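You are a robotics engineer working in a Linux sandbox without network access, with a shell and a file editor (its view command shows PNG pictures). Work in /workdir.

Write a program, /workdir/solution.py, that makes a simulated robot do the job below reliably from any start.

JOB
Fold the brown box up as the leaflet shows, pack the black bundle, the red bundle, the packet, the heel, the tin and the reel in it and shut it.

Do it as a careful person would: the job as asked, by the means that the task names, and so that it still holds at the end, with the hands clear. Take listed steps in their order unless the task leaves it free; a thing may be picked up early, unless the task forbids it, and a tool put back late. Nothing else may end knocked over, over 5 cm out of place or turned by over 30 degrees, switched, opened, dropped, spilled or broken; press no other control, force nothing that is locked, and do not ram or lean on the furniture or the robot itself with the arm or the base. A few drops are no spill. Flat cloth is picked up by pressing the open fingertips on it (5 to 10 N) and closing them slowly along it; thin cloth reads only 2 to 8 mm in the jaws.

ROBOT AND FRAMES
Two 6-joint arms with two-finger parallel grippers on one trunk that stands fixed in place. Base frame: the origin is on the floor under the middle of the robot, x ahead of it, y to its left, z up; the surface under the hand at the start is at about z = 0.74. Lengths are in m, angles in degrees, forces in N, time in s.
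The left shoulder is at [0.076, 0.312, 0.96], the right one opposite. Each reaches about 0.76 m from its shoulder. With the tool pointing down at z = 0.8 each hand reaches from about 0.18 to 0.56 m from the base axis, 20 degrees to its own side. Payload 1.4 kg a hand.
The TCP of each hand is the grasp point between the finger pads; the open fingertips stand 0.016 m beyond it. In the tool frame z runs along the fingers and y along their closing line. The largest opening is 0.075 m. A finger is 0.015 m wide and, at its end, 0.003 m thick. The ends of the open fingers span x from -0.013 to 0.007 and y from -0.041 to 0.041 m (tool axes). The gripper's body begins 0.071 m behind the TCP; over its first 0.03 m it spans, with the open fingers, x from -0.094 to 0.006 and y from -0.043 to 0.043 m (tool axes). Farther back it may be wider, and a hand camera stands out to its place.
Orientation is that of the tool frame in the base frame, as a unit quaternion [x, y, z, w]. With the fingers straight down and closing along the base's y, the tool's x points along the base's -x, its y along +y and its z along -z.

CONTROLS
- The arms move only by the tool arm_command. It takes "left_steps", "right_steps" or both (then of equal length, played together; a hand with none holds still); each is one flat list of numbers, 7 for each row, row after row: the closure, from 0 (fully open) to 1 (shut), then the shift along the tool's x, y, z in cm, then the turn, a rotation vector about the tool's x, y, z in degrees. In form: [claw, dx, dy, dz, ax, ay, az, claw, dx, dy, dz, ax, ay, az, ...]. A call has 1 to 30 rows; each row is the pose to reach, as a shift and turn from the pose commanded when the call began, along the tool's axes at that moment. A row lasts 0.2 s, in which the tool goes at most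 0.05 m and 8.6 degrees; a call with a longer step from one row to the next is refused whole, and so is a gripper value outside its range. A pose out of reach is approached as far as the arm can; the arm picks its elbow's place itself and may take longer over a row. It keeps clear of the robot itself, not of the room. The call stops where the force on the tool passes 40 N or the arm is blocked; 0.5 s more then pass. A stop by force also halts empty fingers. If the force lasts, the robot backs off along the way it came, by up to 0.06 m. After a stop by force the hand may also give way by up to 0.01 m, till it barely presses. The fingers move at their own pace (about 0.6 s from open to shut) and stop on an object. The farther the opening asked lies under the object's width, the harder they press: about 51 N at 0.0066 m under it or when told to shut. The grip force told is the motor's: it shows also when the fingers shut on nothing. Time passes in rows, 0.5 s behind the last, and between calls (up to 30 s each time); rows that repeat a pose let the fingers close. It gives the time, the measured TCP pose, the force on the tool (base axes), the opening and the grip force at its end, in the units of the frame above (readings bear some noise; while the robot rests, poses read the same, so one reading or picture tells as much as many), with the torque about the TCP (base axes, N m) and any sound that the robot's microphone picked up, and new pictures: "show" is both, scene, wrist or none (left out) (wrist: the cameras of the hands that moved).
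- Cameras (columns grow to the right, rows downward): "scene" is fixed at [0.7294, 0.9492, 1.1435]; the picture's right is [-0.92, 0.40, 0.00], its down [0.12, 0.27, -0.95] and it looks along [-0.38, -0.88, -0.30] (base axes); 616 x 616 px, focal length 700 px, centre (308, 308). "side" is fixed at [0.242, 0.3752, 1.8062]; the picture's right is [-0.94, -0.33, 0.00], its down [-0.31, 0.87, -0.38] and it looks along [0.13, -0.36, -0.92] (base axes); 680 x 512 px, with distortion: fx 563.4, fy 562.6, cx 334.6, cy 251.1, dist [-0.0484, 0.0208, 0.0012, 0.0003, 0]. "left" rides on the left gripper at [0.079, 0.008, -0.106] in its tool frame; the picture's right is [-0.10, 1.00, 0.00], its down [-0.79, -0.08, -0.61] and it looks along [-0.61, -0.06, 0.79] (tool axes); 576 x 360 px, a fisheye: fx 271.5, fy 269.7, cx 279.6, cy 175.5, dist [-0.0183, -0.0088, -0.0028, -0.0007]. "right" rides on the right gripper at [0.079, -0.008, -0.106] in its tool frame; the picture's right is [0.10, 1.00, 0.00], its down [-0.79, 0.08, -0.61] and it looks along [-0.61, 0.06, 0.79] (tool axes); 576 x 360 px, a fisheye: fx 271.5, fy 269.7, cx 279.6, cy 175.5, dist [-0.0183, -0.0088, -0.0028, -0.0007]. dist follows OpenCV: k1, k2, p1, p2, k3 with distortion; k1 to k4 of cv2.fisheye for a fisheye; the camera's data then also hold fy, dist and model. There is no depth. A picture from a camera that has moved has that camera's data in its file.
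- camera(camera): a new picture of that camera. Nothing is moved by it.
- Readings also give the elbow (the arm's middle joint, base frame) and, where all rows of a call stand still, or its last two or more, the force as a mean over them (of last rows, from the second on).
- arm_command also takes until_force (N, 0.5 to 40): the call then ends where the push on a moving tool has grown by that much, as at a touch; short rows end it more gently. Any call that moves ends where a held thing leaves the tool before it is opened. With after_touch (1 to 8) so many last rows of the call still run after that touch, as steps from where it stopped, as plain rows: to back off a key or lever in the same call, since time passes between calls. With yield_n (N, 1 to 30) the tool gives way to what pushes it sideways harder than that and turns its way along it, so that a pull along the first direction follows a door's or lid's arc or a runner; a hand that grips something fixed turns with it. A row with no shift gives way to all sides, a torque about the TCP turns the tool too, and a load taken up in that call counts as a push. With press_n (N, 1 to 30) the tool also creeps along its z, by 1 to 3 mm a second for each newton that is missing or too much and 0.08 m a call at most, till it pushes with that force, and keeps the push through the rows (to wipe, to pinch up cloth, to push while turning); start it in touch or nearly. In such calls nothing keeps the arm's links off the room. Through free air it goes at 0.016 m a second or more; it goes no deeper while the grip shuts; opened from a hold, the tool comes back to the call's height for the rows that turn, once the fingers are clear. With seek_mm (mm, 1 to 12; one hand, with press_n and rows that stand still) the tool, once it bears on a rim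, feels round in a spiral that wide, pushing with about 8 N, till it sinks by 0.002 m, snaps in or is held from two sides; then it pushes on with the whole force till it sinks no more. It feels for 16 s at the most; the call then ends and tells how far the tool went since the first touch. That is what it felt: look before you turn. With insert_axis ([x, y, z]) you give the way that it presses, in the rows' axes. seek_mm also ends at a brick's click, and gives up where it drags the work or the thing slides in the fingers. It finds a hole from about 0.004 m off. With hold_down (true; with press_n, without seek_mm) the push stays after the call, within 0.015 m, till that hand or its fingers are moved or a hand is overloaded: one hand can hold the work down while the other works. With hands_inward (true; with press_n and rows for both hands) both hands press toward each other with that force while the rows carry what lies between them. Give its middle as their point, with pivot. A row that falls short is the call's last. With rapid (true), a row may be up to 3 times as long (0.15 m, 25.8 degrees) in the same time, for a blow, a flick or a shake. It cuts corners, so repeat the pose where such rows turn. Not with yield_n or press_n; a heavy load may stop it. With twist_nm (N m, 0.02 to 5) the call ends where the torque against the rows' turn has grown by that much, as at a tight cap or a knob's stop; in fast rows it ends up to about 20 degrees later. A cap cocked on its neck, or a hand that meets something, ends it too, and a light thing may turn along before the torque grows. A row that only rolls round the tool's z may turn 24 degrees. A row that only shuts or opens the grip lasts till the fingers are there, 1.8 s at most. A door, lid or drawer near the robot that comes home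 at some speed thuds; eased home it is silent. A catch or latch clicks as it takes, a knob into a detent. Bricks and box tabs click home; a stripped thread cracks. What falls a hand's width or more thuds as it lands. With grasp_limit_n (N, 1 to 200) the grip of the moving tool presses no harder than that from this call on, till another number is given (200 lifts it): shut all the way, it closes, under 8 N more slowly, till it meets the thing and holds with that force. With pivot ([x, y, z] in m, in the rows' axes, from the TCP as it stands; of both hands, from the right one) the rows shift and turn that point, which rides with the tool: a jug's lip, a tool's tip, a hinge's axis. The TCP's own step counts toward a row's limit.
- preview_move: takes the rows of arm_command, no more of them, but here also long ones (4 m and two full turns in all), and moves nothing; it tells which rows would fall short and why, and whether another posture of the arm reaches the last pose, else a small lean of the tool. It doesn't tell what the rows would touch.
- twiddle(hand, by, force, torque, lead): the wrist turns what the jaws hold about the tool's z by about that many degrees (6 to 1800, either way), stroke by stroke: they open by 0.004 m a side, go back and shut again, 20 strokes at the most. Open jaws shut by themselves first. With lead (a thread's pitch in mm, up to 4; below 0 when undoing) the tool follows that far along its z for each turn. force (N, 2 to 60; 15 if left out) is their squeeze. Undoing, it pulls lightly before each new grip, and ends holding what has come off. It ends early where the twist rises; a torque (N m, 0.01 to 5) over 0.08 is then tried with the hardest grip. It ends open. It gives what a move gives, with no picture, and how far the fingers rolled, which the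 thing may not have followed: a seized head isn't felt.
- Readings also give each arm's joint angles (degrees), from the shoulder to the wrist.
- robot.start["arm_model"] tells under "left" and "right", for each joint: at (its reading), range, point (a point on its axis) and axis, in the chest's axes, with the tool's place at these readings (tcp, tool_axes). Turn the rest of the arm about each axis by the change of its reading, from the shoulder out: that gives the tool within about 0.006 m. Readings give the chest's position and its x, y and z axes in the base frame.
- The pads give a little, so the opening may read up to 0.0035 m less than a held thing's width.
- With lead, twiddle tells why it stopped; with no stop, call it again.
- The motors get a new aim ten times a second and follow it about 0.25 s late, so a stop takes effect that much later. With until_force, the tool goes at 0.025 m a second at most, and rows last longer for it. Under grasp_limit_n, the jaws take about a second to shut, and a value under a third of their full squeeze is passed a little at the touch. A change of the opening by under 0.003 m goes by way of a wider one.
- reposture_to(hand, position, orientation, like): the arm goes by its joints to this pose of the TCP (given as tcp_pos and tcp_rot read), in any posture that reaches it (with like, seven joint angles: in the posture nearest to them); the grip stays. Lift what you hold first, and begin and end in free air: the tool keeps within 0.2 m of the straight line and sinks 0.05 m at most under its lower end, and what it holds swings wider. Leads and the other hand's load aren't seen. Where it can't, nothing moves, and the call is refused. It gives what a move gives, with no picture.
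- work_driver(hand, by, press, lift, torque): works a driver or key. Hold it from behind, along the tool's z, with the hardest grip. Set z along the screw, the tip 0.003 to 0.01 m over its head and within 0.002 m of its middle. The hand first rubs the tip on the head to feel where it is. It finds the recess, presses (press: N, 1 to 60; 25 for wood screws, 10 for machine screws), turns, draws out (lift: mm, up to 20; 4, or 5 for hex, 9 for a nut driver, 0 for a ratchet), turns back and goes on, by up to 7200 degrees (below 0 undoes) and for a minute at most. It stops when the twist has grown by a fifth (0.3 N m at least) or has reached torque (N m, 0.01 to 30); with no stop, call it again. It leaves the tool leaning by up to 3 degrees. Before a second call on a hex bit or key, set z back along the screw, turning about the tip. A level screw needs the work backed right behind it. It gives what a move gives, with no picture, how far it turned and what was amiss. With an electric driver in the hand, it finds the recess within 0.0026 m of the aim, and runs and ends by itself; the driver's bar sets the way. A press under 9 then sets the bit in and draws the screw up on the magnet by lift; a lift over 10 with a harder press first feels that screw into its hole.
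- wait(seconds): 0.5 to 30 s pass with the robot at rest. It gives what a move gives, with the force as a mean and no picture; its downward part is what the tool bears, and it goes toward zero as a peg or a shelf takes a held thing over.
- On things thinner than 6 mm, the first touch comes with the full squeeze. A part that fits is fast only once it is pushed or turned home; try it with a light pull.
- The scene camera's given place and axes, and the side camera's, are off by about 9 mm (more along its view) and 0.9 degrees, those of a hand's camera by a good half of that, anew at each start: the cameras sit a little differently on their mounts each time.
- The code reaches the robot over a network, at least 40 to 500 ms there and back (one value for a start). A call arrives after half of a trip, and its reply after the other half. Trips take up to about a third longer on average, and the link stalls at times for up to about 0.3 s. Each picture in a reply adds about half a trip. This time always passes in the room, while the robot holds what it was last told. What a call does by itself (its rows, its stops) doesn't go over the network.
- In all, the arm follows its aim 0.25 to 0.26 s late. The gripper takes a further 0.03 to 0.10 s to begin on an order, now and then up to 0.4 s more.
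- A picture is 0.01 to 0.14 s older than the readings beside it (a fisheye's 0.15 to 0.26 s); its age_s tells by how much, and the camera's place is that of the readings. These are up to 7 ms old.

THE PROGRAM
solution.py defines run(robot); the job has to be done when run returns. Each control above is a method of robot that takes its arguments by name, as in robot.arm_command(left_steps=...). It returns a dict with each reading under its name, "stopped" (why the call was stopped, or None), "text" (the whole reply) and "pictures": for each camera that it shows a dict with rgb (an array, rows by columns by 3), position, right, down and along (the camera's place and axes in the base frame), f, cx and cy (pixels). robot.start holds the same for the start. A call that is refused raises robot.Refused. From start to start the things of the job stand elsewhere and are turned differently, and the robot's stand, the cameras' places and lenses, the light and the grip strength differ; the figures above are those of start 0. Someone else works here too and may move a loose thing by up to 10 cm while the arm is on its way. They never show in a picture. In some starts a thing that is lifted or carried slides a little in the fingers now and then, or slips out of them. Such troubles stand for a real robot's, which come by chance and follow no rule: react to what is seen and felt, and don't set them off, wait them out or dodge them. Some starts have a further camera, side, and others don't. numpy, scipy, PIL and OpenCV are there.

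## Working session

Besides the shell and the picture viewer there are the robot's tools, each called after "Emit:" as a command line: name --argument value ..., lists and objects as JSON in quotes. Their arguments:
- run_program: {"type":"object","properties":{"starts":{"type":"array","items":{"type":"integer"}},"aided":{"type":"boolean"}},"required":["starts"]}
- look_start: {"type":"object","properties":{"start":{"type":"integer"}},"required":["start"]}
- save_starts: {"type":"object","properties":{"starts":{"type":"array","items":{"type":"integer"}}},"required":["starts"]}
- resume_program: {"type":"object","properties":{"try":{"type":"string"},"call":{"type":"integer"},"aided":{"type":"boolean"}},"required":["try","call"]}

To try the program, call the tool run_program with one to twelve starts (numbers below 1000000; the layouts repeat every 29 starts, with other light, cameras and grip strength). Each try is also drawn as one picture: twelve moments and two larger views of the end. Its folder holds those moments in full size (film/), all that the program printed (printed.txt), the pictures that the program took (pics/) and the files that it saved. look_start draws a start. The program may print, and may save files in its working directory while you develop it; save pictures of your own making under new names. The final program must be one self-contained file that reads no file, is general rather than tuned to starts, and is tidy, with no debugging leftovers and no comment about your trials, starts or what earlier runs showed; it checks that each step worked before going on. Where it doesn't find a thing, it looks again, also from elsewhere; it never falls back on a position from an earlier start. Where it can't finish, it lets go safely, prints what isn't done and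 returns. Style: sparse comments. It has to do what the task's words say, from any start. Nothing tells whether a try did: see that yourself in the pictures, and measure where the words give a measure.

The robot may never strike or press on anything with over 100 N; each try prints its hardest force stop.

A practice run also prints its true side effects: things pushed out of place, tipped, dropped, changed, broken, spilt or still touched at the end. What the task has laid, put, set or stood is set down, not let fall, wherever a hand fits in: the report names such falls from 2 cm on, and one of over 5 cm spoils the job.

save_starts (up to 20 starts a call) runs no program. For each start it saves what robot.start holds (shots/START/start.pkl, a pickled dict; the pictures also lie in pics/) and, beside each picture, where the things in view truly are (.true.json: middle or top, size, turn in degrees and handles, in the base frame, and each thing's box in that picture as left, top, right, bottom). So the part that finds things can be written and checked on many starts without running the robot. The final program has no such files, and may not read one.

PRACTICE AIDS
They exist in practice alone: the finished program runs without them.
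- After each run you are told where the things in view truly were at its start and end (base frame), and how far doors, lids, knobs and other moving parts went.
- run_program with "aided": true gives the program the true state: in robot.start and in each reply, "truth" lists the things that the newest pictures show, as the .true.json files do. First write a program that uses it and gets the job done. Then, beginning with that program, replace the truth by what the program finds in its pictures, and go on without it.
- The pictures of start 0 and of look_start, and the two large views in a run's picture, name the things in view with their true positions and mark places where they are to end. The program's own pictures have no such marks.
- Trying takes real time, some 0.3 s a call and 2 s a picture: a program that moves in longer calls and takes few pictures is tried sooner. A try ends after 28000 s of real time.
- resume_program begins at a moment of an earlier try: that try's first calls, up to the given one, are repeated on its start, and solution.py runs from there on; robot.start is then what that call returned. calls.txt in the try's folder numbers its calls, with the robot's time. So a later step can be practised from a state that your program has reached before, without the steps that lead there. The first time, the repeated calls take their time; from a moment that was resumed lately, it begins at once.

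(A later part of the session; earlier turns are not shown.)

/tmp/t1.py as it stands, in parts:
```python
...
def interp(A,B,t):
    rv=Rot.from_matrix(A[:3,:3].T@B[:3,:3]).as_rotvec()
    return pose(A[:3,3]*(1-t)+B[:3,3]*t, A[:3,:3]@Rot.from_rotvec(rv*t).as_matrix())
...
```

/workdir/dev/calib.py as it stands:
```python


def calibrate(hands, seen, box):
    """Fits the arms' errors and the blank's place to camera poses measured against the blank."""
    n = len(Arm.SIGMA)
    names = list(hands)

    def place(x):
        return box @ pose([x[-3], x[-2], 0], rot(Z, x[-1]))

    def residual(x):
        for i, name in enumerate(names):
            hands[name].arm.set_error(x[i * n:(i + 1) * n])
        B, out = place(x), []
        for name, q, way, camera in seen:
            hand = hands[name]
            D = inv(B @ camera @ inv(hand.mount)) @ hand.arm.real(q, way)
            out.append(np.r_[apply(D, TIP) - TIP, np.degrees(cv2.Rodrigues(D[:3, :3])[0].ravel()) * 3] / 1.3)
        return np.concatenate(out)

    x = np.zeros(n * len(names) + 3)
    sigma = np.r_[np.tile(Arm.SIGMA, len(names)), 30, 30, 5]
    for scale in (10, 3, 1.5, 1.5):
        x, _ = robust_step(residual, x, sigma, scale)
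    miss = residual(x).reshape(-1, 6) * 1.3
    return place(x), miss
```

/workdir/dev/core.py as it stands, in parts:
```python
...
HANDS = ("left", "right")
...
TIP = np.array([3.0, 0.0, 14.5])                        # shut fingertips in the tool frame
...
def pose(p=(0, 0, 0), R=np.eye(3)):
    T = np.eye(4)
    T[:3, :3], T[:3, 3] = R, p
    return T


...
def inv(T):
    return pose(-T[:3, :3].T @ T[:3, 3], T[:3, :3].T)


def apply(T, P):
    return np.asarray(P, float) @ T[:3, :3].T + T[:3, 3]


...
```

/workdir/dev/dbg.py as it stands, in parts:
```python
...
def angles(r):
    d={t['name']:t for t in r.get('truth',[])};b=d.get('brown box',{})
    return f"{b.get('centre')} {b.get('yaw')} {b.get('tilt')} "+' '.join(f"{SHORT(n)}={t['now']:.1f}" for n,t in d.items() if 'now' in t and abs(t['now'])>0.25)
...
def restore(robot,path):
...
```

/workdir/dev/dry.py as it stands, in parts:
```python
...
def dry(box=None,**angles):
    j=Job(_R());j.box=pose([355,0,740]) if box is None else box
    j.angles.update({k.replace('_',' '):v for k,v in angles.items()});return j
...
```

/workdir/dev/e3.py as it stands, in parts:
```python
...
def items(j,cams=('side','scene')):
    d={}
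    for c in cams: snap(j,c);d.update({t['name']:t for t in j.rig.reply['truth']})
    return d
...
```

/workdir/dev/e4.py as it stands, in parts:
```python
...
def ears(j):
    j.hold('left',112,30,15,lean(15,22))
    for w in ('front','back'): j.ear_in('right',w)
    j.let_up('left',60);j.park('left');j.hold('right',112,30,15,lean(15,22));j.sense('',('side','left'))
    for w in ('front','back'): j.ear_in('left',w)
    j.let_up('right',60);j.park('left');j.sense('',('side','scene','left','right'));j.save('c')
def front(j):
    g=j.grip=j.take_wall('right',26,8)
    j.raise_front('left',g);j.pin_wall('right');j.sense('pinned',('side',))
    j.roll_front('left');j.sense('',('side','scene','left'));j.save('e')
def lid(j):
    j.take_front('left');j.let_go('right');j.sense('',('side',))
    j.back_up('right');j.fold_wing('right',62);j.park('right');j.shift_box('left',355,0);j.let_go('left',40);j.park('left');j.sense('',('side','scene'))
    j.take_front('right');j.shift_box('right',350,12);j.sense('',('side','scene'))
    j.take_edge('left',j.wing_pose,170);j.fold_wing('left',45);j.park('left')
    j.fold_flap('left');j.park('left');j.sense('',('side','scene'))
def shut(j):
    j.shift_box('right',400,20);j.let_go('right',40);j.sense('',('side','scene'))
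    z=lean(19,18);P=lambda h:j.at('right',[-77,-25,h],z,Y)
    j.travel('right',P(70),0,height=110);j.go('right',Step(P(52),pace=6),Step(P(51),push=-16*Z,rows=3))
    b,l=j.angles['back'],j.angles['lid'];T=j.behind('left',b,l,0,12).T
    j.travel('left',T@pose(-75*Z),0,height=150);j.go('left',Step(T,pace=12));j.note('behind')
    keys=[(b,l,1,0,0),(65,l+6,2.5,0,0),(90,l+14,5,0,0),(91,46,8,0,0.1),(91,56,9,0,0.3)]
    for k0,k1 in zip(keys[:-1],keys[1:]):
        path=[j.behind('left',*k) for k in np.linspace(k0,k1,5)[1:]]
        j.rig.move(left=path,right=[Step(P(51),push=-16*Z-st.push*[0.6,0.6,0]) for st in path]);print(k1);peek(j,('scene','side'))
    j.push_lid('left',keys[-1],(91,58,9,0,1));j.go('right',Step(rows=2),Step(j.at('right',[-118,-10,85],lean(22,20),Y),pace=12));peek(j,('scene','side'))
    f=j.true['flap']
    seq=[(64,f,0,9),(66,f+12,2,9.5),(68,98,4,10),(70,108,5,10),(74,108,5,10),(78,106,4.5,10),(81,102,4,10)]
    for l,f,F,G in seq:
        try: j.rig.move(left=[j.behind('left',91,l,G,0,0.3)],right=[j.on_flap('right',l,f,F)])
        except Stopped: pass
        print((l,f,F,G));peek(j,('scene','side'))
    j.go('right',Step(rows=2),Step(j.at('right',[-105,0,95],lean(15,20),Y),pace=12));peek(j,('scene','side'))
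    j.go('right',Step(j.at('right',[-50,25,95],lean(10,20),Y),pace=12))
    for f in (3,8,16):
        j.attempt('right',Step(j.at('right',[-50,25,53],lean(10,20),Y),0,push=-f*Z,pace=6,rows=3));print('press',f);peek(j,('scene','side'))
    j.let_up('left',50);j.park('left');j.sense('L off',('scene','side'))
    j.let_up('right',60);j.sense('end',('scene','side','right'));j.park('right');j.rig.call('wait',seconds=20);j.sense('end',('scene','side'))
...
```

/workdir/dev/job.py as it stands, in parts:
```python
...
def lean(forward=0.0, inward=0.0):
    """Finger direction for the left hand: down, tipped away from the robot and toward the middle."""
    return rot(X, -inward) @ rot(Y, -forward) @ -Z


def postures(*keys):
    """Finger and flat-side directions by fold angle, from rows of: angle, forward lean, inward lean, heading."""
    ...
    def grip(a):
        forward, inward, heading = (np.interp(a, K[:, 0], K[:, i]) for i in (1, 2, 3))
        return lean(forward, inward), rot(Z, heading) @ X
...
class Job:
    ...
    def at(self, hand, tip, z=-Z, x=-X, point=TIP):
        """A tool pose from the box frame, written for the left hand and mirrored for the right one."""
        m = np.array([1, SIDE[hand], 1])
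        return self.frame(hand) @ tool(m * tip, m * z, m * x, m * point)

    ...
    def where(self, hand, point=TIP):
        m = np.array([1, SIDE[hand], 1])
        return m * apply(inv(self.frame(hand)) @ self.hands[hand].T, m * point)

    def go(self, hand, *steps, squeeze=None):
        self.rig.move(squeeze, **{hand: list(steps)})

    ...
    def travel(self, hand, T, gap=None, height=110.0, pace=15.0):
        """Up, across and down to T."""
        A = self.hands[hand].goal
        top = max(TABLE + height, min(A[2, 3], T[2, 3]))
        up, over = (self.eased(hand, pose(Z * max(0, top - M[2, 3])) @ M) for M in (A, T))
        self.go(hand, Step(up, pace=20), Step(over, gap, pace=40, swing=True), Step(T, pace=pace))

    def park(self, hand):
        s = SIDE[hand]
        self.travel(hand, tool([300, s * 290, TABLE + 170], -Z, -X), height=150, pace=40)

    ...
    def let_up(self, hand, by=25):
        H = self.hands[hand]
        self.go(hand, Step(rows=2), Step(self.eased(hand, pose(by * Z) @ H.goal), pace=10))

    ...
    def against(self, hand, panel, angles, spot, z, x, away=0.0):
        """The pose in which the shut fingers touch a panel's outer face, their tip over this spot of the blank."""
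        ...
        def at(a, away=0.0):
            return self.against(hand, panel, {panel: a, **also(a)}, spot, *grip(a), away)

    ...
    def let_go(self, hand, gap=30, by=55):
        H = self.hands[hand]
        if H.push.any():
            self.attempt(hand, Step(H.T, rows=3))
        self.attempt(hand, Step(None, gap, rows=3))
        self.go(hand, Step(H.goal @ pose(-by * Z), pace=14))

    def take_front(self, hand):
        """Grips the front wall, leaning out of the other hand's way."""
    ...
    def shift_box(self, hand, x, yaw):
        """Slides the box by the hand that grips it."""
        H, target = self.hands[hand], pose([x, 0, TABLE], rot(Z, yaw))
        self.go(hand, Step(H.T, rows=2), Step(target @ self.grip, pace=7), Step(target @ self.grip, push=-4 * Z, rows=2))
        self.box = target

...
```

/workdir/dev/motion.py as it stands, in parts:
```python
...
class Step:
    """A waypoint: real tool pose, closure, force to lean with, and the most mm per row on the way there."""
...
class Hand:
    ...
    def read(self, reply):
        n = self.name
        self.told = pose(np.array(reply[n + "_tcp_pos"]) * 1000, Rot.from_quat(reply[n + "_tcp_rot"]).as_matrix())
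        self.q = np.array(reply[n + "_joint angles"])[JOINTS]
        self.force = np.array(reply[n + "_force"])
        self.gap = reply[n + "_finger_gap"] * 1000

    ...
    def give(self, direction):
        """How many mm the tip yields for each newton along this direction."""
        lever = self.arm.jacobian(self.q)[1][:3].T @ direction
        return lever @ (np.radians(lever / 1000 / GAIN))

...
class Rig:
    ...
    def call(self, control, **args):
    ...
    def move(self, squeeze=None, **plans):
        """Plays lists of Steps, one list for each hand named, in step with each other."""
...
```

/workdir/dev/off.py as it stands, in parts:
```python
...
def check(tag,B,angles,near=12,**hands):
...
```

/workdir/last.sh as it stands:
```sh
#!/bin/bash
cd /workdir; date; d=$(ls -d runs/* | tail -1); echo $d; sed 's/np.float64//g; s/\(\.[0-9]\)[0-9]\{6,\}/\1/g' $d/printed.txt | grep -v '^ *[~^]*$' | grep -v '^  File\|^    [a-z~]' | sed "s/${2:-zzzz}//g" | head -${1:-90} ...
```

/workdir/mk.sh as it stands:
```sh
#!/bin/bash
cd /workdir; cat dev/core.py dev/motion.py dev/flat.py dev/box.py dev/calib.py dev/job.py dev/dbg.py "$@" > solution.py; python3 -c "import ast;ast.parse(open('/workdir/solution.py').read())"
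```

View /workdir/runs/067_start10/film.png

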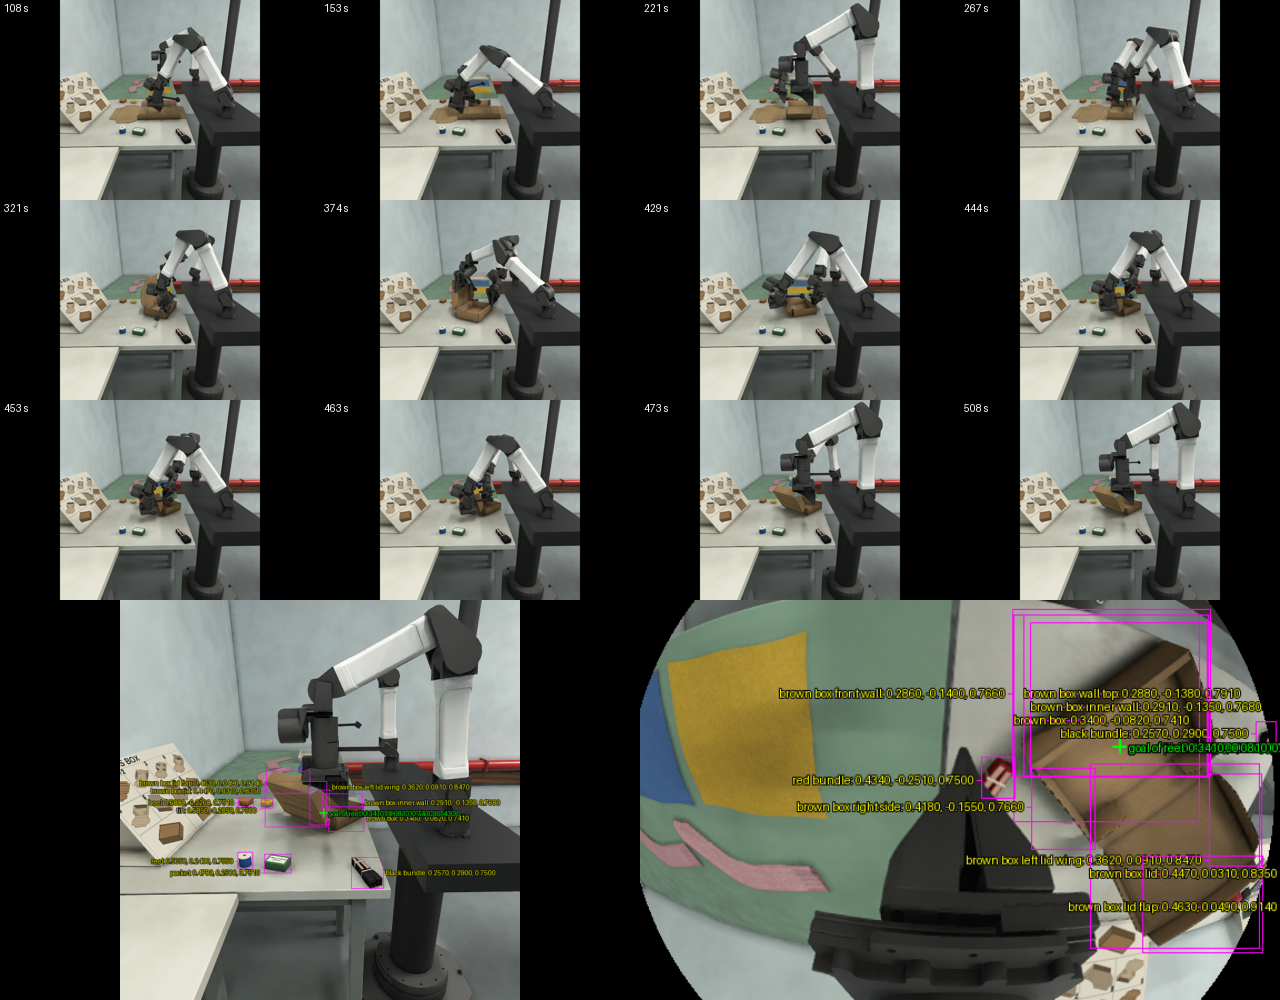

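```bash
cd /workdir && ./last.sh 300 ' \(Lfear\|Rfear\|Rbear\|Lbear\|Rside\|Lside\|innerwall\|walltop\|fwall\)=[0-9.]*' | sed -n '/front grip/,$p'; ls runs/067_start10/pics | tail -30
```

```text
#157 front grip 8.5 [0.36, -0.002, 0.742] -93.0 0
#157  [0.36, -0.002, 0.742] -93.0 0
#161  [0.36, -0.002, 0.742] -93.0 0
   OFF 162 left 11 mm 10.4 deg [ 24.1  22.6 141.8  -5.5  43.1 -94.1] [-0.7 -0.2  7.9]
   OFF 163 left 11 mm 9.3 deg [ 23.9  22.7 141.8  -5.3  42.7 -95.4] [0.9 0.5 7.6]
   OFF 164 left 11 mm 9.1 deg [ 23.8  22.8 141.7  -5.2  42.6 -95.7] [ 0.1 -0.5  7. ]
#167 before edge back~-1 lid~-2 [0.356, -0.033, 0.782] -122.0 29 Rlwing=1.3
#168 edge grip 1.9 [0.354, -0.034, 0.782] -122.0 29 Rlwing=27.5 lflap=1.1 lid=-2.4
#170  back~93 [0.359, -0.029, 0.745] -113.0 3 Rlwing=26.5 lflap=1.1
      left off [ 4.  -1.2  0.5] [-1.3 -2.8 -2.1] F [1.2 1.8 9.3] push [  2.5  -0.9 -13.2]
      right off [-1.9 -3.6  1.3] [-1.3 -0.5  0.4] F [ 3.7 -4.3  0.9] push [-4.9  1.8 -1.7]
#173 (400, 20, -30, 45, 52, 166) [0.396, -0.026, 0.742] -64.0 0 Rlwing=160.3 lflap=-11.5 lid=39.6
#174  back~54 [0.396, -0.026, 0.742] -64.0 0 Rlwing=160.3 lflap=-11.5 lid=39.6
      left off [1.9 1.5 1.8] [ 1.  -1.4 -2.2] F [0.  5.5 9.3] push [ 0.  0. -4.]
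      right off [-4.6 -0.3  4.8] [-2.3  1.5  1.9] F [-0.4 -5.3  0.5] push [0. 0. 0.]
#175 (360, 0, -5, 40, 32, 90) [0.36, 0.0, 0.742] -86.0 0 Rlwing=89.3 lflap=-1.1 lid=30.4
#180 wing back~38 lid~21 [0.358, 0.0, 0.742] -86.0 0 Rlwing=87.8 lflap=-1.1
#188  back~36 lid~22 back~35 lid~23 [0.358, -0.003, 0.741] -91.0 0 Rlwing=87.7
#190 front grip 8.5 [0.358, -0.003, 0.742] -91.0 0 bwall=35.6
#190  [0.358, -0.003, 0.742] -91.0 0 bwall=35.6
#193  [0.347, 0.004, 0.743] -78.0 1 bwall=35.6
#196 before edge back~41 lid~18 [0.346, 0.004, 0.743] -78.0 1 lflap=-1.1
#197 edge grip 2.0 [0.346, 0.004, 0.744] -77.0 1 Llwing=27.3 lflap=-1.1 lid=19.7
#200 (400, 20, -30, 45, 52, 166) [0.398, 0.023, 0.747] -116.0 3 Llwing=157.8 lflap=-16.0 lid=39.9
#201  back~55 [0.398, 0.023, 0.747] -116.0 3 Llwing=157.8 lflap=-16.0 lid=39.9
      left off [ 0.9 10.8 11.2] [ 3.6  2.  -1.5] F [2.1 8.2 1.6] push [0. 0. 0.]
      right off [ 0.5 -3.1  1.5] [-0.7 -1.6  2.5] F [ -3.2 -11.3  14.1] push [ 0.  0. -4.]
#202 (360, 0, -5, 40, 32, 90) [0.359, 0.002, 0.744] -96.0 2 Llwing=89.6 lflap=-4.1 lid=29.0
#207 wing back~40 [0.357, 0.003, 0.745] -95.0 2 Llwing=89.0 lflap=-4.1 lid=22.8
#211  [0.313, 0.005, 0.746] -54.0 2 Llwing=89.0 bwall=37.3
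#214 before edge back~45 [0.312, 0.004, 0.746] -54.0 2 lflap=-4.0 Llwing=89.0 lid=22.8
#215 edge grip 2.1 [0.312, 0.004, 0.746] -54.0 2 lflap=25.4 lid=29.0 Llwing=89.0
#216 (345, 0, 15, 20, 8, 140) [0.349, -0.007, 0.741] -77.0 0 lflap=135.2 lid=24.2 Llwing=89.0 bwall=8.3
#217  [0.349, -0.007, 0.741] -77.0 0 lflap=135.2 lid=24.2 Llwing=89.0 bwall=8.3
      left off [-0.4  0.8 -2.2] [-0.4  0.8 -0.2] F [-1.6  0.9  1.1] push [0. 0. 0.]
      right off [ 4.2 -3.8  2. ] [-0.5 -0.9 -0.2] F [ 0.2 -2.5  5.4] push [ 0.  0. -4.]
#218 (350, 0, 15, 34, 16, 74) [0.35, -0.006, 0.743] -77.0 1 lflap=73.1 lid=21.8 Llwing=89.0
#222 flap back~29 [0.35, -0.006, 0.743] -77.0 1 lflap=70.1 Llwing=89.0 lid=21.8
#225  [0.35, -0.006, 0.742] -77.0 1 bwall=27.6
== saved h at call 225
#231  [0.394, -0.004, 0.741] -71.0 0 bwall=24.9 Rlwing=87.6
#235 behind [0.394, -0.004, 0.741] -71.0 0 Llwing=89.0 lid=21.4 lflap=70.0
(65, 27.8, 2.5, 0, 0)
#238  back~45 [0.367, -0.052, 0.742] -72.0 0 Llwing=89.0 lid=29.5
      left off [-14.1  -2.3  -3.7] [-0.5  3.  -0.7] F [ 2.   0.1 -0.3] push [-2.4 -0.8 -0.1]
      right off [-37.1 -43.4 -38.8] [-9.1  7.9 -0.4] F [-0.7 -1.1  0.1] push [  1.4   0.5 -16. ]
(90, 35.8, 5, 0, 0)
#241  [0.368, -0.044, 0.741] -65.0 0 Llwing=89.0 bwall=74.8 lid=33.6
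      left off [-23.6   1.3 -13.4] [ 1.2  4.4 -0.7] F [ 2.3  0.7 -1.3] push [-3.8 -1.3 -2.9]
      right off [-36.6 -43.3 -38.7] [-9.1  7.8 -0.4] F [-2.6 -0.9 -0.1] push [  2.3   0.8 -16. ]
(91, 46, 8, 0, 0.1)
#244  [0.369, -0.042, 0.742] -64.0 0 Llwing=89.0 bwall=85.8
      left off [-28.5   6.7 -23.2] [ 2.8  6.  -0.5] F [2.5 1.6 2.9] push [-4.8 -1.7 -6.2]
      right off [-35.9 -43.5 -38.7] [-9.1  7.7 -0.2] F [-2.4 -1.4 -0.9] push [  2.9   1.  -16. ]
(91, 56, 9, 0, 0.3)
#247  [0.369, -0.042, 0.741] -64.0 0 Llwing=89.0 bwall=84.0
      left off [-22.5   8.8 -19.5] [ 2.6  5.  -0.4] F [1.5 1.3 5.1] push [-3.7 -1.3 -8.1]
      right off [-37.2 -44.  -38.8] [-9.   8.3 -1.1] F [-1.6 -0.3 -1.4] push [  2.2   0.8 -16. ]
#251  [0.358, -0.06, 0.741] -53.0 0 Llwing=89.0 bwall=50.5 lid=27.5
      left off [-17.4  19.2 -25. ] [6.5 3.6 0.7] F [0.5 0.6 0.2] push [-2.3 -0.8 -8.7]
      right off [-3.6 -5.9 -1.6] [-1.   0.9 -0.7] F [ 1.   0.4 -0.3] push [0. 0. 0.]
(64, 70.1, 0, 9)
#254  [0.351, -0.071, 0.741] -49.0 0 Llwing=89.0 lid=26.9 bwall=47.9
      left off [-27.   12.4 -20. ] [ 4.8  5.3 -0.2] F [-1.   1.1  0.6] push [-2.8 -1.  -8.5]
      right off [-2.8 -1.1 -4.3] [-0.6  0.3  0.3] F [-1.6 -0.7 -0.1] push [0. 0. 0.]
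(66, 82.1, 2, 9.5)
#257  [0.351, -0.072, 0.741] -49.0 0 Llwing=89.0 lid=26.8 bwall=47.3
      left off [-27.7  13.  -19.8] [ 4.8  5.5 -0.1] F [-0.9  1.6  0.7] push [-2.7 -0.9 -9. ]
      right off [ 4.1  0.3 -1.8] [-0.4 -1.1  0.3] F [0.6 1.1 2. ] push [ 1.6  0.5 -1.1]
(68, 98, 4, 10)
#260  [0.35, -0.073, 0.741] -48.0 0 Llwing=89.0 lid=26.6 bwall=46.8
      left off [-29.   13.8 -20.9] [4.7 5.9 0.1] F [-1.3  0.3  0.8] push [-2.6 -0.9 -9.6]
      right off [16.1  8.   8.9] [ 1.2 -3.8 -0.3] F [-1.8 -1.1  0.6] push [ 3.6  1.3 -1.1]
(70, 108, 5, 10)
#263  [0.35, -0.073, 0.741] -48.0 0 Llwing=89.0 lid=26.6 bwall=46.6 lflap=69.6
      left off [-28.4  14.1 -20.1] [4.6 5.7 0.3] F [-1.5  1.1  1.2] push [-2.4 -0.8 -9.7]
      right off [22.8 13.3 15.5] [ 2.9 -5.4 -0.7] F [-0.9 -0.3 -0.5] push [ 4.7  1.6 -0.3]
(74, 108, 5, 10)
#266  [0.349, -0.075, 0.741] -47.0 0 Llwing=88.9 bwall=43.7 lid=25.7 lflap=69.6
      left off [-35.1  17.2 -38.8] [5.3 8.5 0.7] F [-2.1  0.3  0.8] push [-1.9 -0.7 -9.8]
      right off [24.7 17.3 19.8] [ 3.4 -5.8 -0.4] F [0.2 0.2 0.8] push [ 4.7  1.6 -0. ]
(78, 106, 4.5, 10)
#269  [0.349, -0.075, 0.741] -47.0 0 Llwing=88.9 bwall=43.3 lid=25.6
      left off [-32.5  19.2 -36.9] [ 5.6  6.8 -0.3] F [-0.1  0.  -1.4] push [-1.4 -0.5 -9.9]
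      right off [23.8 14.9 17.4] [ 3.3 -5.3 -0.7] F [0.5 0.  1.2] push [4.3 1.5 0.2]
(81, 102, 4, 10)
#272  [0.349, -0.075, 0.741] -47.0 0 Llwing=88.9 bwall=42.9 lid=25.5
      left off [-28.3  18.6 -33.8] [5.3 6.1 0.1] F [-0.2  0.5 -0.1] push [-1.  -0.3 -9.9]
      right off [17.5  7.5 11.3] [ 1.9 -3.9 -0.7] F [ 0.8 -1.   0.5] push [3.8 1.3 0.1]
#275  [0.348, -0.076, 0.741] -47.0 0 Llwing=88.9 bwall=42.7 lid=25.4
      left off [-27.5  18.6 -33.6] [5.4 6.  0.2] F [-0.3  0.7 -0.8] push [-1.  -0.3 -9.9]
      right off [0.4 3.1 2.3] [ 0.6 -0.6 -0.4] F [ 0.4 -0.4 -1.6] push [0. 0. 0.]
press 3
#279  [0.348, -0.076, 0.741] -47.0 0 Llwing=88.9 bwall=42.4 lid=25.2
      left off [-27.2  18.5 -33. ] [5.4 5.9 0.2] F [-0.4  1.  -1. ] push [-1.  -0.3 -9.9]
      right off [ -8.5  -9.2 -10.1] [-2.3  1.9 -0.7] F [ 0.3 -0.5  1.6] push [ 0.  0. -3.]
press 8
#282  [0.348, -0.077, 0.741] -47.0 0 Llwing=88.9 bwall=42.3
      left off [-26.5  18.3 -32.6] [5.3 5.8 0.2] F [-1.1 -0.2 -1.9] push [-1.  -0.3 -9.9]
      right off [-21.2 -22.3 -23.7] [-5.   4.4  0.1] F [-0.9 -0.6  0.9] push [ 0.  0. -8.]
press 16
#285  [0.348, -0.077, 0.741] -47.0 0 Llwing=88.9 bwall=42.3
      left off [-26.5  18.3 -32.6] [5.3 5.8 0.2] F [-0.1 -0.1 -0.8] push [-1.  -0.3 -9.9]
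      right off [-44.7 -43.  -41.2] [-9.1  9.1 -1.4] F [ 0.4 -0.7  1.1] push [  0.   0. -16.]
#289 L off [0.34, -0.082, 0.741] -43.0 0 bwall=36.7
#293 end [0.34, -0.082, 0.741] -43.0 0 lid=23.3 bwall=36.7 Llwing=88.9
#297 end back~36 lid~24 [0.34, -0.082, 0.741] -43.0 0 Llwing=88.9 lflap=69.6
307_scene.json
307_scene.png
308_side.json
308_side.png
311_scene.json
311_scene.png
312_side.json
312_side.png
314_scene.json
314_scene.png
315_side.json
315_side.png
317_scene.json
317_scene.png
318_side.json
318_side.png
321_scene.json
321_scene.png
322_side.json
322_side.png
324_scene.json
324_scene.png
325_side.json
325_side.png
326_right.json
326_right.png
330_scene.json
330_scene.png
331_side.json
331_side.png
```

```bash
cd /workdir
python3 - <<'E'
s=open('/workdir/dev/e4.py').read()
head=s[:s.index('def shut(j):')]
new='''LOAD={'left':0.,'right':0.}
def follow(j,rows=2,gain=0.7,**legs):
    try: j.rig.move(**{h:[Step(T,0,push=d*LOAD[h]+extra,pace=8,rows=rows)] for h,(T,d,most,extra) in legs.items()})
    except Stopped: pass
    out=[]
    for h,(T,d,most,extra) in legs.items():
        H=j.hands[h];short=(apply(T,TIP)-H.tip)@d;out.append(f'{h[0]} load {LOAD[h]:.1f} short {short:.1f} at {j.where(h)}')
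        LOAD[h]=np.clip(LOAD[h]+gain*short/H.give(d),0,most)
    print('    ',' | '.join(out))
def on_lid(j,back,lid,most=6,drag=0.,away=0.,lever=65):
    t=back+lid;grip=postures((48,-5,52,180),(90,8,45,180),(130,4,40,180),(180,0,30,180))
    spot=128.3+np.interp(t,[40,100],[87,lever]),np.interp(t,[40,100],[80,55])
    T,n=j.against('left','lid',{'back':back,'lid':lid},spot,*grip(t),away)
    return T,n,most,np.cross(n,j.box[:3,1])*drag
def front_at(j,x,z,most=6,y=-40,fw=28):
    return j.at('right',[x,y,z],lean(fw,15),Y),j.box[:3,0],most,0*Z
def look(j,c=('scene','side')):
    B=j.box;A=dict(j.angles);j.sense('',c);j.true=j.angles;j.now=j.box;j.box=B;j.angles=A
def shut(j,first=True):
    if not first: j.take_front('right')
    j.shift_box('right',395,28);j.let_go('right',40);j.sense('',('side','scene'))
    j.travel('right',front_at(j,-92,35)[0],0,height=110)
    b,l=j.angles['back'],j.angles['lid'];T=on_lid(j,b,l,away=12)[0]
    j.travel('left',T@pose(-75*Z),0,height=150);j.go('left',Step(T,pace=12));j.note('behind')
    LOAD.update(left=0.5,right=0.)
    keys=np.array([(b,l,0),(60,l+5,0),(90,max(l+10,33),0),(93,50,0.5),(94,62,1)])
    for k0,k1 in zip(keys[:-1],keys[1:]):
        for k in np.linspace(k0,k1,5)[1:]: follow(j,left=on_lid(j,k[0],k[1],6,k[2]),right=front_at(j,-84,35))
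        print(k1);look(j)
    j.sense('',('scene','side'));print('box moved',apply(inv(j.box),j.now[:3,3]))
    LOAD['right']=0
    follow(j,left=on_lid(j,90,65,6,1),right=front_at(j,-100,45));follow(j,left=on_lid(j,90,65,6,1),right=front_at(j,-100,64));look(j)
    j.sense('',('scene','side'));snap(j,'left','right')
    for x in (-88,-80,-72,-66,-62,-62):
        follow(j,left=on_lid(j,90,65,7,1.5),right=front_at(j,x,62,5));look(j)
    for l in (69,73,76,79,82):
        follow(j,left=on_lid(j,90,l,14,1.5),right=front_at(j,-63,61,4.5));print(l);look(j)
    snap(j,'left','right');LOAD['right']=0
    follow(j,left=on_lid(j,90,84,14,1.5),right=front_at(j,-95,80));look(j)
    j.go('right',Step(front_at(j,-90,105,fw=15)[0],pace=10),Step(front_at(j,-50,100,y=20,fw=8)[0],pace=10))
    for z in (75,62,52,50,48,46):
        follow(j,right=(front_at(j,-50,z,y=20,fw=8)[0],-Z,18,0*Z));look(j)
    j.let_up('left',50);j.park('left');j.sense('L off',('scene','side'))
    j.let_up('right',60);j.sense('end',('scene','side','right'));j.park('right');j.rig.call('wait',seconds=20);j.sense('end',('scene','side'))
def run(robot):
    j=restore(robot,'030*/b');j.rig.reply=robot.start;j.sense('',('side','scene','left','right'))
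    ears(j);front(j);lid(j);j.save('h');shut(j)
'''
open('/workdir/dev/e5.py','w').write(head+new)
E
cat > /tmp/v.py <<'E'
exec(open('/workdir/dev/off.py').read());exec(open('/workdir/dev/dry.py').read());exec(open('/workdir/dev/e5.py').read())
def peek(j,c=()): j.true=j.angles
def snap(*a): pass
j=dry(left_side=90,right_side=90,front=90,top=90,inner=90,left_front_ear=90,right_front_ear=90,left_back_ear=90,right_back_ear=90)
for h in HANDS: j.park(h)
def sense(s,tag='',c=()):
    if tag=='wing': s.angles.update(back=35,lid=14)
Job.sense=sense
j.take_front('right')
j.angles.update(back=25,lid=21,flap=71);print('shut');shut(j)
E
python3 /tmp/v.py 2>&1 | tail -80
```

```text
   follow<shut ['left', 'right'] rbody-PLATE=23
     l load 0.5 short -0.0 at [152.6  65.  105.3] | r load 0.0 short 0.0 at [-84. -40.  35.]
   follow<shut ['left', 'right'] rbody-PLATE=23
     l load 0.5 short -0.0 at [127.2  60.8 112.9] | r load 0.0 short 0.0 at [-84. -40.  35.]
[60. 26.  0.]
   follow<shut ['left', 'right'] rbody-PLATE=23
     l load 0.5 short -0.0 at [101.3  57.  114.4] | r load 0.0 short 0.0 at [-84. -40.  35.]
   follow<shut ['left', 'right'] rbody-PLATE=23
     l load 0.5 short -0.0 at [ 81.2  55.  113.5] | r load 0.0 short 0.0 at [-84. -40.  35.]
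   follow<shut ['left', 'right'] rbody-PLATE=23
     l load 0.5 short -0.0 at [ 64.8  55.  112.3] | r load 0.0 short 0.0 at [-84. -40.  35.]
   follow<shut ['left', 'right'] rbody-PLATE=23 apart=31
     l load 0.5 short -0.0 at [ 48.7  55.  108.6] | r load 0.0 short 0.0 at [-84. -40.  35.]
[90. 33.  0.]
   follow<shut ['left', 'right'] rbody-PLATE=23 apart=28
     l load 0.5 short 0.0 at [ 43.1  55.  105.8] | r load 0.0 short 0.0 at [-84. -40.  35.]
   follow<shut ['left', 'right'] rbody-PLATE=23 apart=25
     l load 0.5 short 0.0 at [ 37.7  55.  102.4] | r load 0.0 short 0.0 at [-84. -40.  35.]
   follow<shut ['left', 'right'] rbody-PLATE=23 apart=23
     l load 0.5 short 0.0 at [32.7 55.  98.6] | r load 0.0 short 0.0 at [-84. -40.  35.]
   follow<shut ['left', 'right'] rbody-PLATE=23 apart=20
     l load 0.5 short 0.0 at [27.9 55.  94.4] | r load 0.0 short 0.0 at [-84. -40.  35.]
[93.  50.   0.5]
   follow<shut ['left', 'right'] rbody-PLATE=23 apart=19
     l load 0.5 short 0.0 at [25.2 55.  91.4] | r load 0.0 short 0.0 at [-84. -40.  35.]
   follow<shut ['left', 'right'] rbody-PLATE=23 apart=19
     l load 0.5 short 0.0 at [22.7 55.  88.3] | r load 0.0 short 0.0 at [-84. -40.  35.]
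   follow<shut ['left', 'right'] rbody-PLATE=23 apart=19
     l load 0.5 short 0.0 at [20.4 55.  85.1] | r load 0.0 short 0.0 at [-84. -40.  35.]
   follow<shut ['left', 'right'] rbody-PLATE=23 apart=19
     l load 0.5 short 0.0 at [18.2 55.  81.7] | r load 0.0 short 0.0 at [-84. -40.  35.]
[94. 62.  1.]
box moved [0. 0. 0.]
   follow<shut ['left', 'right'] rbody-PLATE=13 apart=32
     l load 0.5 short -0.0 at [22.2 55.  82.9] | r load 0.0 short 0.0 at [-100.  -40.   45.]
   follow<shut ['left', 'right'] rbody-PLATE=20 apart=27
     l load 0.5 short 0.0 at [22.2 55.  82.9] | r load 0.0 short 0.0 at [-100.  -40.   64.]
   follow<shut ['left', 'right'] rbody-PLATE=28 apart=16
     l load 0.5 short 0.0 at [22.2 55.  82.9] | r load 0.0 short 0.0 at [-88. -40.  62.]
   follow<shut ['left', 'right'] rbody-PLATE=34 apart=10
     l load 0.5 short 0.0 at [22.2 55.  82.9] | r load 0.0 short 0.0 at [-80. -40.  62.]
   follow<shut ['left', 'right'] apart=4
     l load 0.5 short 0.0 at [22.2 55.  82.9] | r load 0.0 short 0.0 at [-72. -40.  62.]
   follow<shut ['left', 'right'] apart=3
     l load 0.5 short 0.0 at [22.2 55.  82.9] | r load 0.0 short 0.0 at [-66. -40.  62.]
   follow<shut ['left', 'right'] apart=1
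     l load 0.5 short 0.0 at [22.2 55.  82.9] | r load 0.0 short 0.0 at [-62. -40.  62.]
   follow<shut ['left', 'right'] apart=1
     l load 0.5 short 0.0 at [22.2 55.  82.9] | r load 0.0 short 0.0 at [-62. -40.  62.]
   follow<shut ['left', 'right'] apart=1
     l load 0.5 short -0.0 at [20.  55.  78.6] | r load 0.0 short 0.0 at [-63. -40.  61.]
69
   follow<shut ['left', 'right'] apart=2
     l load 0.5 short -0.0 at [18.2 55.  74.2] | r load 0.0 short 0.0 at [-63. -40.  61.]
73
   follow<shut ['left', 'right'] apart=2
     l load 0.5 short -0.0 at [17.  55.  70.8] | r load 0.0 short 0.0 at [-63. -40.  61.]
76
   follow<shut ['left', 'right'] apart=1
     l load 0.5 short -0.0 at [16.  55.  67.3] | r load 0.0 short 0.0 at [-63. -40.  61.]
79
   follow<shut ['left', 'right'] apart=2
     l load 0.5 short -0.0 at [15.2 55.  63.7] | r load 0.0 short 0.0 at [-63. -40.  61.]
82
   follow<shut ['left', 'right'] rbody-PLATE=37 apart=15
     l load 0.5 short 0.0 at [14.8 55.  61.3] | r load 0.0 short 0.0 at [-95. -40.  80.]
   shut ['right'] apart=13
     r load 0.0 short -0.0 at [-50.  20.  75.]
   follow<shut ['right'] apart=38
     r load 0.0 short -0.0 at [-50.  20.  62.]
   follow<shut ['right'] apart=36
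     r load 0.0 short -0.0 at [-50.  20.  52.]
   follow<shut ['right'] apart=35
     r load 0.0 short -0.0 at [-50.  20.  50.]
   follow<shut ['right'] apart=35
     r load 0.0 short -0.0 at [-50.  20.  48.]
   follow<shut ['right'] apart=34
     r load 0.0 short -0.0 at [-50.  20.  46.]
   let_up<shut ['left'] apart=34
   travel<park<shut ['left'] apart=33
```

```bash
cd /workdir && sed -i 's/grip=postures((48,-5,52,180),(90,8,45,180),(130,4,40,180),(180,0,30,180))/grip=postures((48,-5,52,180),(90,8,45,180),(115,0,44,170),(150,-8,32,110),(180,-5,25,100))/; s/j.shift_box(.right.,395,28)/j.shift_box("right",402,28)/' dev/e5.py && python3 /tmp/v.py 2>&1 | grep -v load | uniq | tail -50
cat >> /tmp/v.py <<'E'
A=dict(j.angles,left_wing=88);A.update({'left wing':88,'right wing':88})
for b,l in ((25,21),(45,24),(60,26),(75,30),(90,33),(90,45),(90,55),(90,65),(90,75),(90,85)):
    check(f'{b} {l}',j.box,dict(A,back=b,lid=l,flap=71),left=(on_lid(j,b,l)[0],0),right=(front_at(j,-84,35)[0],0))
E
python3 /tmp/v.py 2>&1 | tail -10
```

```text
   travel<park ['left'] lroom=8
   take_front ['right'] rcam-table=38
shut
   shift_box<shut ['right'] rcam-table=38
   let_go<shut ['right'] rcam-table=38
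   let_go<shut ['right'] rroom=5
   travel<shut ['right'] rroom=5 rbody-PLATE=24
   follow<shut ['left', 'right'] rbody-PLATE=29
[60. 26.  0.]
   follow<shut ['left', 'right'] rbody-PLATE=29
[90. 33.  0.]
   follow<shut ['left', 'right'] rbody-PLATE=29
[93.  50.   0.5]
   follow<shut ['left', 'right'] rbody-PLATE=29
[94. 62.  1.]
box moved [0. 0. 0.]
   follow<shut ['left', 'right'] rbody-PLATE=20
   follow<shut ['left', 'right'] rbody-PLATE=26
   follow<shut ['left', 'right'] rbody-PLATE=34
69
73
76
79
82
   shut ['right'] apart=28
   follow<shut ['right'] apart=19
   follow<shut ['right'] apart=17
   follow<shut ['right'] apart=15
   follow<shut ['right'] apart=14
   let_up<shut ['left'] apart=3
   travel<park<shut ['left'] apart=2
25 21 | L room 40 finger-lid 0 finger-Lwing 0 | R room 40 tip-front 1 finger-front 12 finger-top 12 | apart 211
45 24 | L room 49 finger-lid -0 finger-Lwing 0 body-lid 8 body-flap 9 body-Lwing 12 | R room 40 tip-front 1 finger-front 12 finger-top 12 | apart 157
60 26 | L room 58 finger-lid -1 finger-flap 5 finger-Lwing 0 body-lid -0 body-flap 2 body-Lwing 4 | R room 40 tip-front 1 finger-front 12 finger-top 12 | apart 101
75 30 | L room 58 tip-lid 0 finger-lid 3 finger-Lwing 5 | R room 40 tip-front 1 finger-front 12 finger-top 12 | apart 66
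90 33 | L room 59 tip-lid 0 finger-lid 11 | R room 40 tip-front 1 finger-front 12 finger-top 12 | apart 67
90 45 | L room 61 tip-lid 0 | R room 40 tip-front 1 finger-front 12 finger-top 12 | apart 75
90 55 | L room 62 tip-lid 0 | R room 40 tip-front 1 finger-front 12 finger-top 12 | apart 92
90 65 | L room 64 tip-lid 0 | R room 40 tip-front 1 finger-front 12 finger-top 12 finger-flap 6 | apart 88
90 75 | L room 64 tip-lid 0 | R room 40 tip-front 1 tip-flap -1 finger-front 12 finger-top 12 finger-flap 2 | apart 81
90 85 | L room 65 tip-lid 0 | R room 40 tip-front 1 tip-flap -1 finger-front 12 finger-top 12 | apart 74
```

```bash
cd /workdir && sed -i 's/(48,-5,52,180),(90,8,45,180),(115,0,44,170)/(48,-18,52,180),(90,-10,45,180),(115,-6,44,170)/; s/y=20,fw=8/y=35,fw=8/g; s/j.let_up(.left.,50);j.park/j.let_go("left",0,50);j.park/' dev/e5.py && python3 /tmp/v.py 2>&1 | grep -v load | uniq | tail -32
```

```text
   follow<shut ['left', 'right'] rbody-PLATE=29
[93.  50.   0.5]
   follow<shut ['left', 'right'] rbody-PLATE=29
[94. 62.  1.]
box moved [0. 0. 0.]
   follow<shut ['left', 'right'] rbody-PLATE=20
   follow<shut ['left', 'right'] rbody-PLATE=26
   follow<shut ['left', 'right'] rbody-PLATE=34
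69
73
76
79
82
   shut ['right'] apart=31
   follow<shut ['right'] apart=22
   follow<shut ['right'] apart=19
   follow<shut ['right'] apart=18
   follow<shut ['right'] apart=17
   follow<shut ['right'] apart=18
   let_go<shut ['left'] apart=18
   let_go<shut ['left'] apart=16
   travel<park<shut ['left'] apart=9
25 21 | L room 34 finger-lid -0 finger-Lwing -0 | R room 40 tip-front 1 finger-front 12 finger-top 12 | apart 241
45 24 | L room 39 finger-lid 0 finger-flap 9 finger-Lwing 0 body-lid 10 | R room 40 tip-front 1 finger-front 12 finger-top 12 | apart 178
60 26 | L room 45 tip-lid 0 finger-lid 3 finger-flap 11 finger-Lwing 7 body-lid 12 | R room 40 tip-front 1 finger-front 12 finger-top 12 | apart 129
75 30 | L room 49 tip-lid 0 finger-lid 8 | R room 40 tip-front 1 finger-front 12 finger-top 12 | apart 89
90 33 | L room 55 tip-lid 0 | R room 40 tip-front 1 finger-front 12 finger-top 12 | apart 74
90 45 | L room 58 tip-lid 0 | R room 40 tip-front 1 finger-front 12 finger-top 12 | apart 81
90 55 | L room 61 tip-lid 0 | R room 40 tip-front 1 finger-front 12 finger-top 12 | apart 94
90 65 | L room 64 tip-lid 0 | R room 40 tip-front 1 finger-front 12 finger-top 12 finger-flap 6 | apart 88
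90 75 | L room 64 tip-lid 0 | R room 40 tip-front 1 tip-flap -1 finger-front 12 finger-top 12 finger-flap 2 | apart 81
90 85 | L room 65 tip-lid 0 | R room 40 tip-front 1 tip-flap -1 finger-front 12 finger-top 12 | apart 74
```

```bash
cd /workdir && sed -i 's/y=35,fw=8/y=58,fw=8/g' dev/e5.py && python3 /tmp/v.py 2>&1 | grep -v load | uniq | tail -22 | head -12; ./mk.sh dev/e5.py
```

```text
69
73
76
79
82
   shut ['right'] apart=34
   follow<shut ['right'] apart=26
   follow<shut ['right'] apart=24
   follow<shut ['right'] apart=25
   follow<shut ['right'] apart=26
   let_go<shut ['left'] apart=26
   travel<park<shut ['left'] apart=38
```

Emit:
resume_program --try "030_start10" --call 59 --aided true

```text
start 10: the program crashed; ended at 356 s after 134 calls; force stops 1, the hardest at 40 N; side effects: fb box front is still touched; fb box inner is still touched; picture: runs/068_start10/film.png
truly, at the start (base frame, m): brown box middle [0.392, 0.04, 0.741], turned -90.0 degrees; black bundle middle [0.257, 0.29, 0.75], turned 21.0 degrees; brown box inside top [0.393, 0.04, 0.743], turned -90.0 degrees; red bundle middle [0.434, -0.251, 0.75], turned -116.0 degrees; packet middle [0.478, 0.25, 0.751], turned 163.0 degrees; heel middle [0.68, -0.226, 0.751], turned 73.0 degrees; tin middle [0.585, -0.205, 0.75], turned -2.0 degrees; reel middle [0.565, 0.24, 0.755], turned 147.0 degrees; yellow duster middle [0.373, -0.577, 0.74]; pink sock middle [0.64, -0.682, 0.743]; brown box left front ear middle [0.287, 0.172, 0.741], turned to -0.0 degrees (shut 90.0, open 0.0); brown box left side middle [0.392, 0.171, 0.741], turned to 0.0 degrees (shut 90.0, open 0.0)
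truly, at the end (base frame, m): brown box middle [0.346, 0.001, 0.743], turned -78.0 degrees; black bundle middle [0.257, 0.29, 0.75], turned 21.0 degrees; brown box inside top [0.347, 0.002, 0.745], turned -78.0 degrees; red bundle middle [0.434, -0.251, 0.75], turned -116.0 degrees; packet middle [0.478, 0.25, 0.751], turned 163.0 degrees; heel middle [0.68, -0.226, 0.751], turned 73.0 degrees; tin middle [0.585, -0.205, 0.75], turned -2.0 degrees; reel middle [0.565, 0.24, 0.755], turned 147.0 degrees; brown box right side middle [0.368, -0.104, 0.767], turned to 88.6 degrees (shut 90.0, open 0.0); brown box wall top middle [0.271, -0.015, 0.792], turned to 76.9 degrees (shut 90.0, open 0.0); brown box inner wall middle [0.274, -0.014, 0.769], turned to 103.4 degrees (shut 90.0, open 0.0); brown box front wall middle [0.268, -0.016, 0.767], turned to 89.7 degrees (shut 90.0, open 0.0); brown box right back ear middle [0.44, -0.06, 0.769], turned to 80.9 degrees (shut 90.0, open 0.0); brown box left front ear middle [0.255, 0.061, 0.768], turned to 89.6 degrees (shut 90.0, open 0.0); brown box back wall middle [0.447, 0.023, 0.747], turned to 5.6 degrees (shut 90.0, open 0.0); brown box left side middle [0.323, 0.106, 0.769], turned to 88.7 degrees (shut 90.0, open 0.0)
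truly, parts that move: brown box left front ear turns from 90 (shut) to 0 (open) degrees: -0 at the start, -1 to 142.2 on the way, 89.6 at the end; brown box left side turns from 90 (shut) to 0 (open) degrees: 0 at the start, 0 to 91.7 on the way, 88.7 at the end; brown box front wall turns from 90 (shut) to 0 (open) degrees: 0 at the start, 0 to 90.6 on the way, 89.7 at the end; brown box back wall turns from 90 (shut) to 0 (open) degrees: 0 at the start, -0.3 to 13.1 on the way, 5.6 at the end; brown box wall top turns from 90 (shut) to 0 (open) degrees: -0 at the start, -0 to 97.5 on the way, 76.9 at the end; brown box left back ear turns from 90 (shut) to 0 (open) degrees: -1 at the start, -1 to 169.3 on the way, 90.7 at the end; brown box right side turns from 90 (shut) to 0 (open) degrees: 72.2 at the start, 61.3 to 90 on the way, 88.6 at the end; brown box inner wall turns from 90 (shut) to 0 (open) degrees: -0 at the start, -0 to 111.1 on the way, 103.4 at the end
[-2.   3.5  7.7] push [ 0.  0. -4.]
      right off [ 0.  -1.9 -5.9] [-2.2  1.1  1.3] F [ 1.7 -4.3 -1.8] push [0. 0. 0.]
#175 (360, 0, -5, 40, 32, 90) [0.35, -0.005, 0.744] -88.0 1 Lfear=90.0 Rlwing=87.4 Lside=88.7 innerwall=103.3 walltop=77.1 fwall=90.5 lflap=-1.1 lid=50.3
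   OFF 176 right 24 mm 3.7 deg [ 27.9  23.4 100.1  20.2 103.8  19.7] [-0.3  0.5 -1.3]
#180 wing back~9 lid~26 [0.35, -0.004, 0.744] -88.0 1 Lfear=90.0 Lside=88.7 innerwall=103.3 walltop=77.1 fwall=90.5 Lbear=90.7 Rlwing=84.2 Rbear=80.8
#188  back~6 lid~29 [0.348, 0.001, 0.741] -93.0 0 Lside=88.7 Rside=88.7 Lfear=89.6 Lbear=90.7 Rbear=80.8 walltop=76.7 Rlwing=84.1 innerwall=102.3
#190 front grip 8.5 [0.349, 0.0, 0.742] -93.0 0 Rside=88.6 walltop=76.9 innerwall=103.4 fwall=89.7 Rbear=80.9 Lfear=89.6 bwall=5.6 Lside=88.7
#190  [0.349, 0.0, 0.742] -93.0 0 Rside=88.6 walltop=76.9 innerwall=103.4 fwall=89.7 Rbear=80.9 Lfear=89.6 bwall=5.6 Lside=88.7
#193  [0.346, 0.001, 0.743] -78.0 1 Rside=88.6 walltop=76.9 innerwall=103.4 fwall=89.7 Rbear=80.9 Lfear=89.6 bwall=5.6 Lside=88.7
Traceback (most recent call last):
  File "solution.py", line 1172, in run
    ears(j);front(j);lid(j);j.save('h');shut(j)
                     ~~~^^^
  File "solution.py", line 1124, in lid
    j.take_edge('left',j.wing_pose,170);j.fold_wing('left',45);j.park('left')
    ~~~~~~~~~~~^^^^^^^^^^^^^^^^^^^^^^^^
  File "solution.py", line 914, in take_edge
    self.travel(hand, pose(-40 * flat[:3, 2]) @ T, 70, height=height)
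    ~~~~~~~~~~~^^^^^^^^^^^^^^^^^^^^^^^^^^^^^^^^^^^^^^^^^^^^^^^^^^^^^^
  File "solution.py", line 623, in travel
    self.go(hand, Step(up, pace=20), Step(over, gap, pace=40, swing=True), Step(T, pace=pace))
    ~~~~~~~^^^^^^^^^^^^^^^^^^^^^^^^^^^^^^^^^^^^^^^^^^^^^^^^^^^^^^^^^^^^^^^^^^^^^^^^^^^^^^^^^^^
  File "solution.py", line 599, in go
    self.rig.move(squeeze, **{hand: list(steps)})
    ~~~~~~~~~~~~~^^^^^^^^^^^^^^^^^^^^^^^^^^^^^^^^
  File "solution.py", line 373, in move
    tracks[n] += self.hands[n].rows(plan[i])
                 ~~~~~~~~~~~~~~~~~~^^^^^^^^^
  File "solution.py", line 330, in rows
    raise Failed(f"the {self.name} arm cannot reach {B[:3, 3].round()} {q.round()} {room}")
<run_path>.Failed: the left arm cannot reach [544. 216. 845.] [ -2.  78.  18.  89.  40. -32.] -99.0
```

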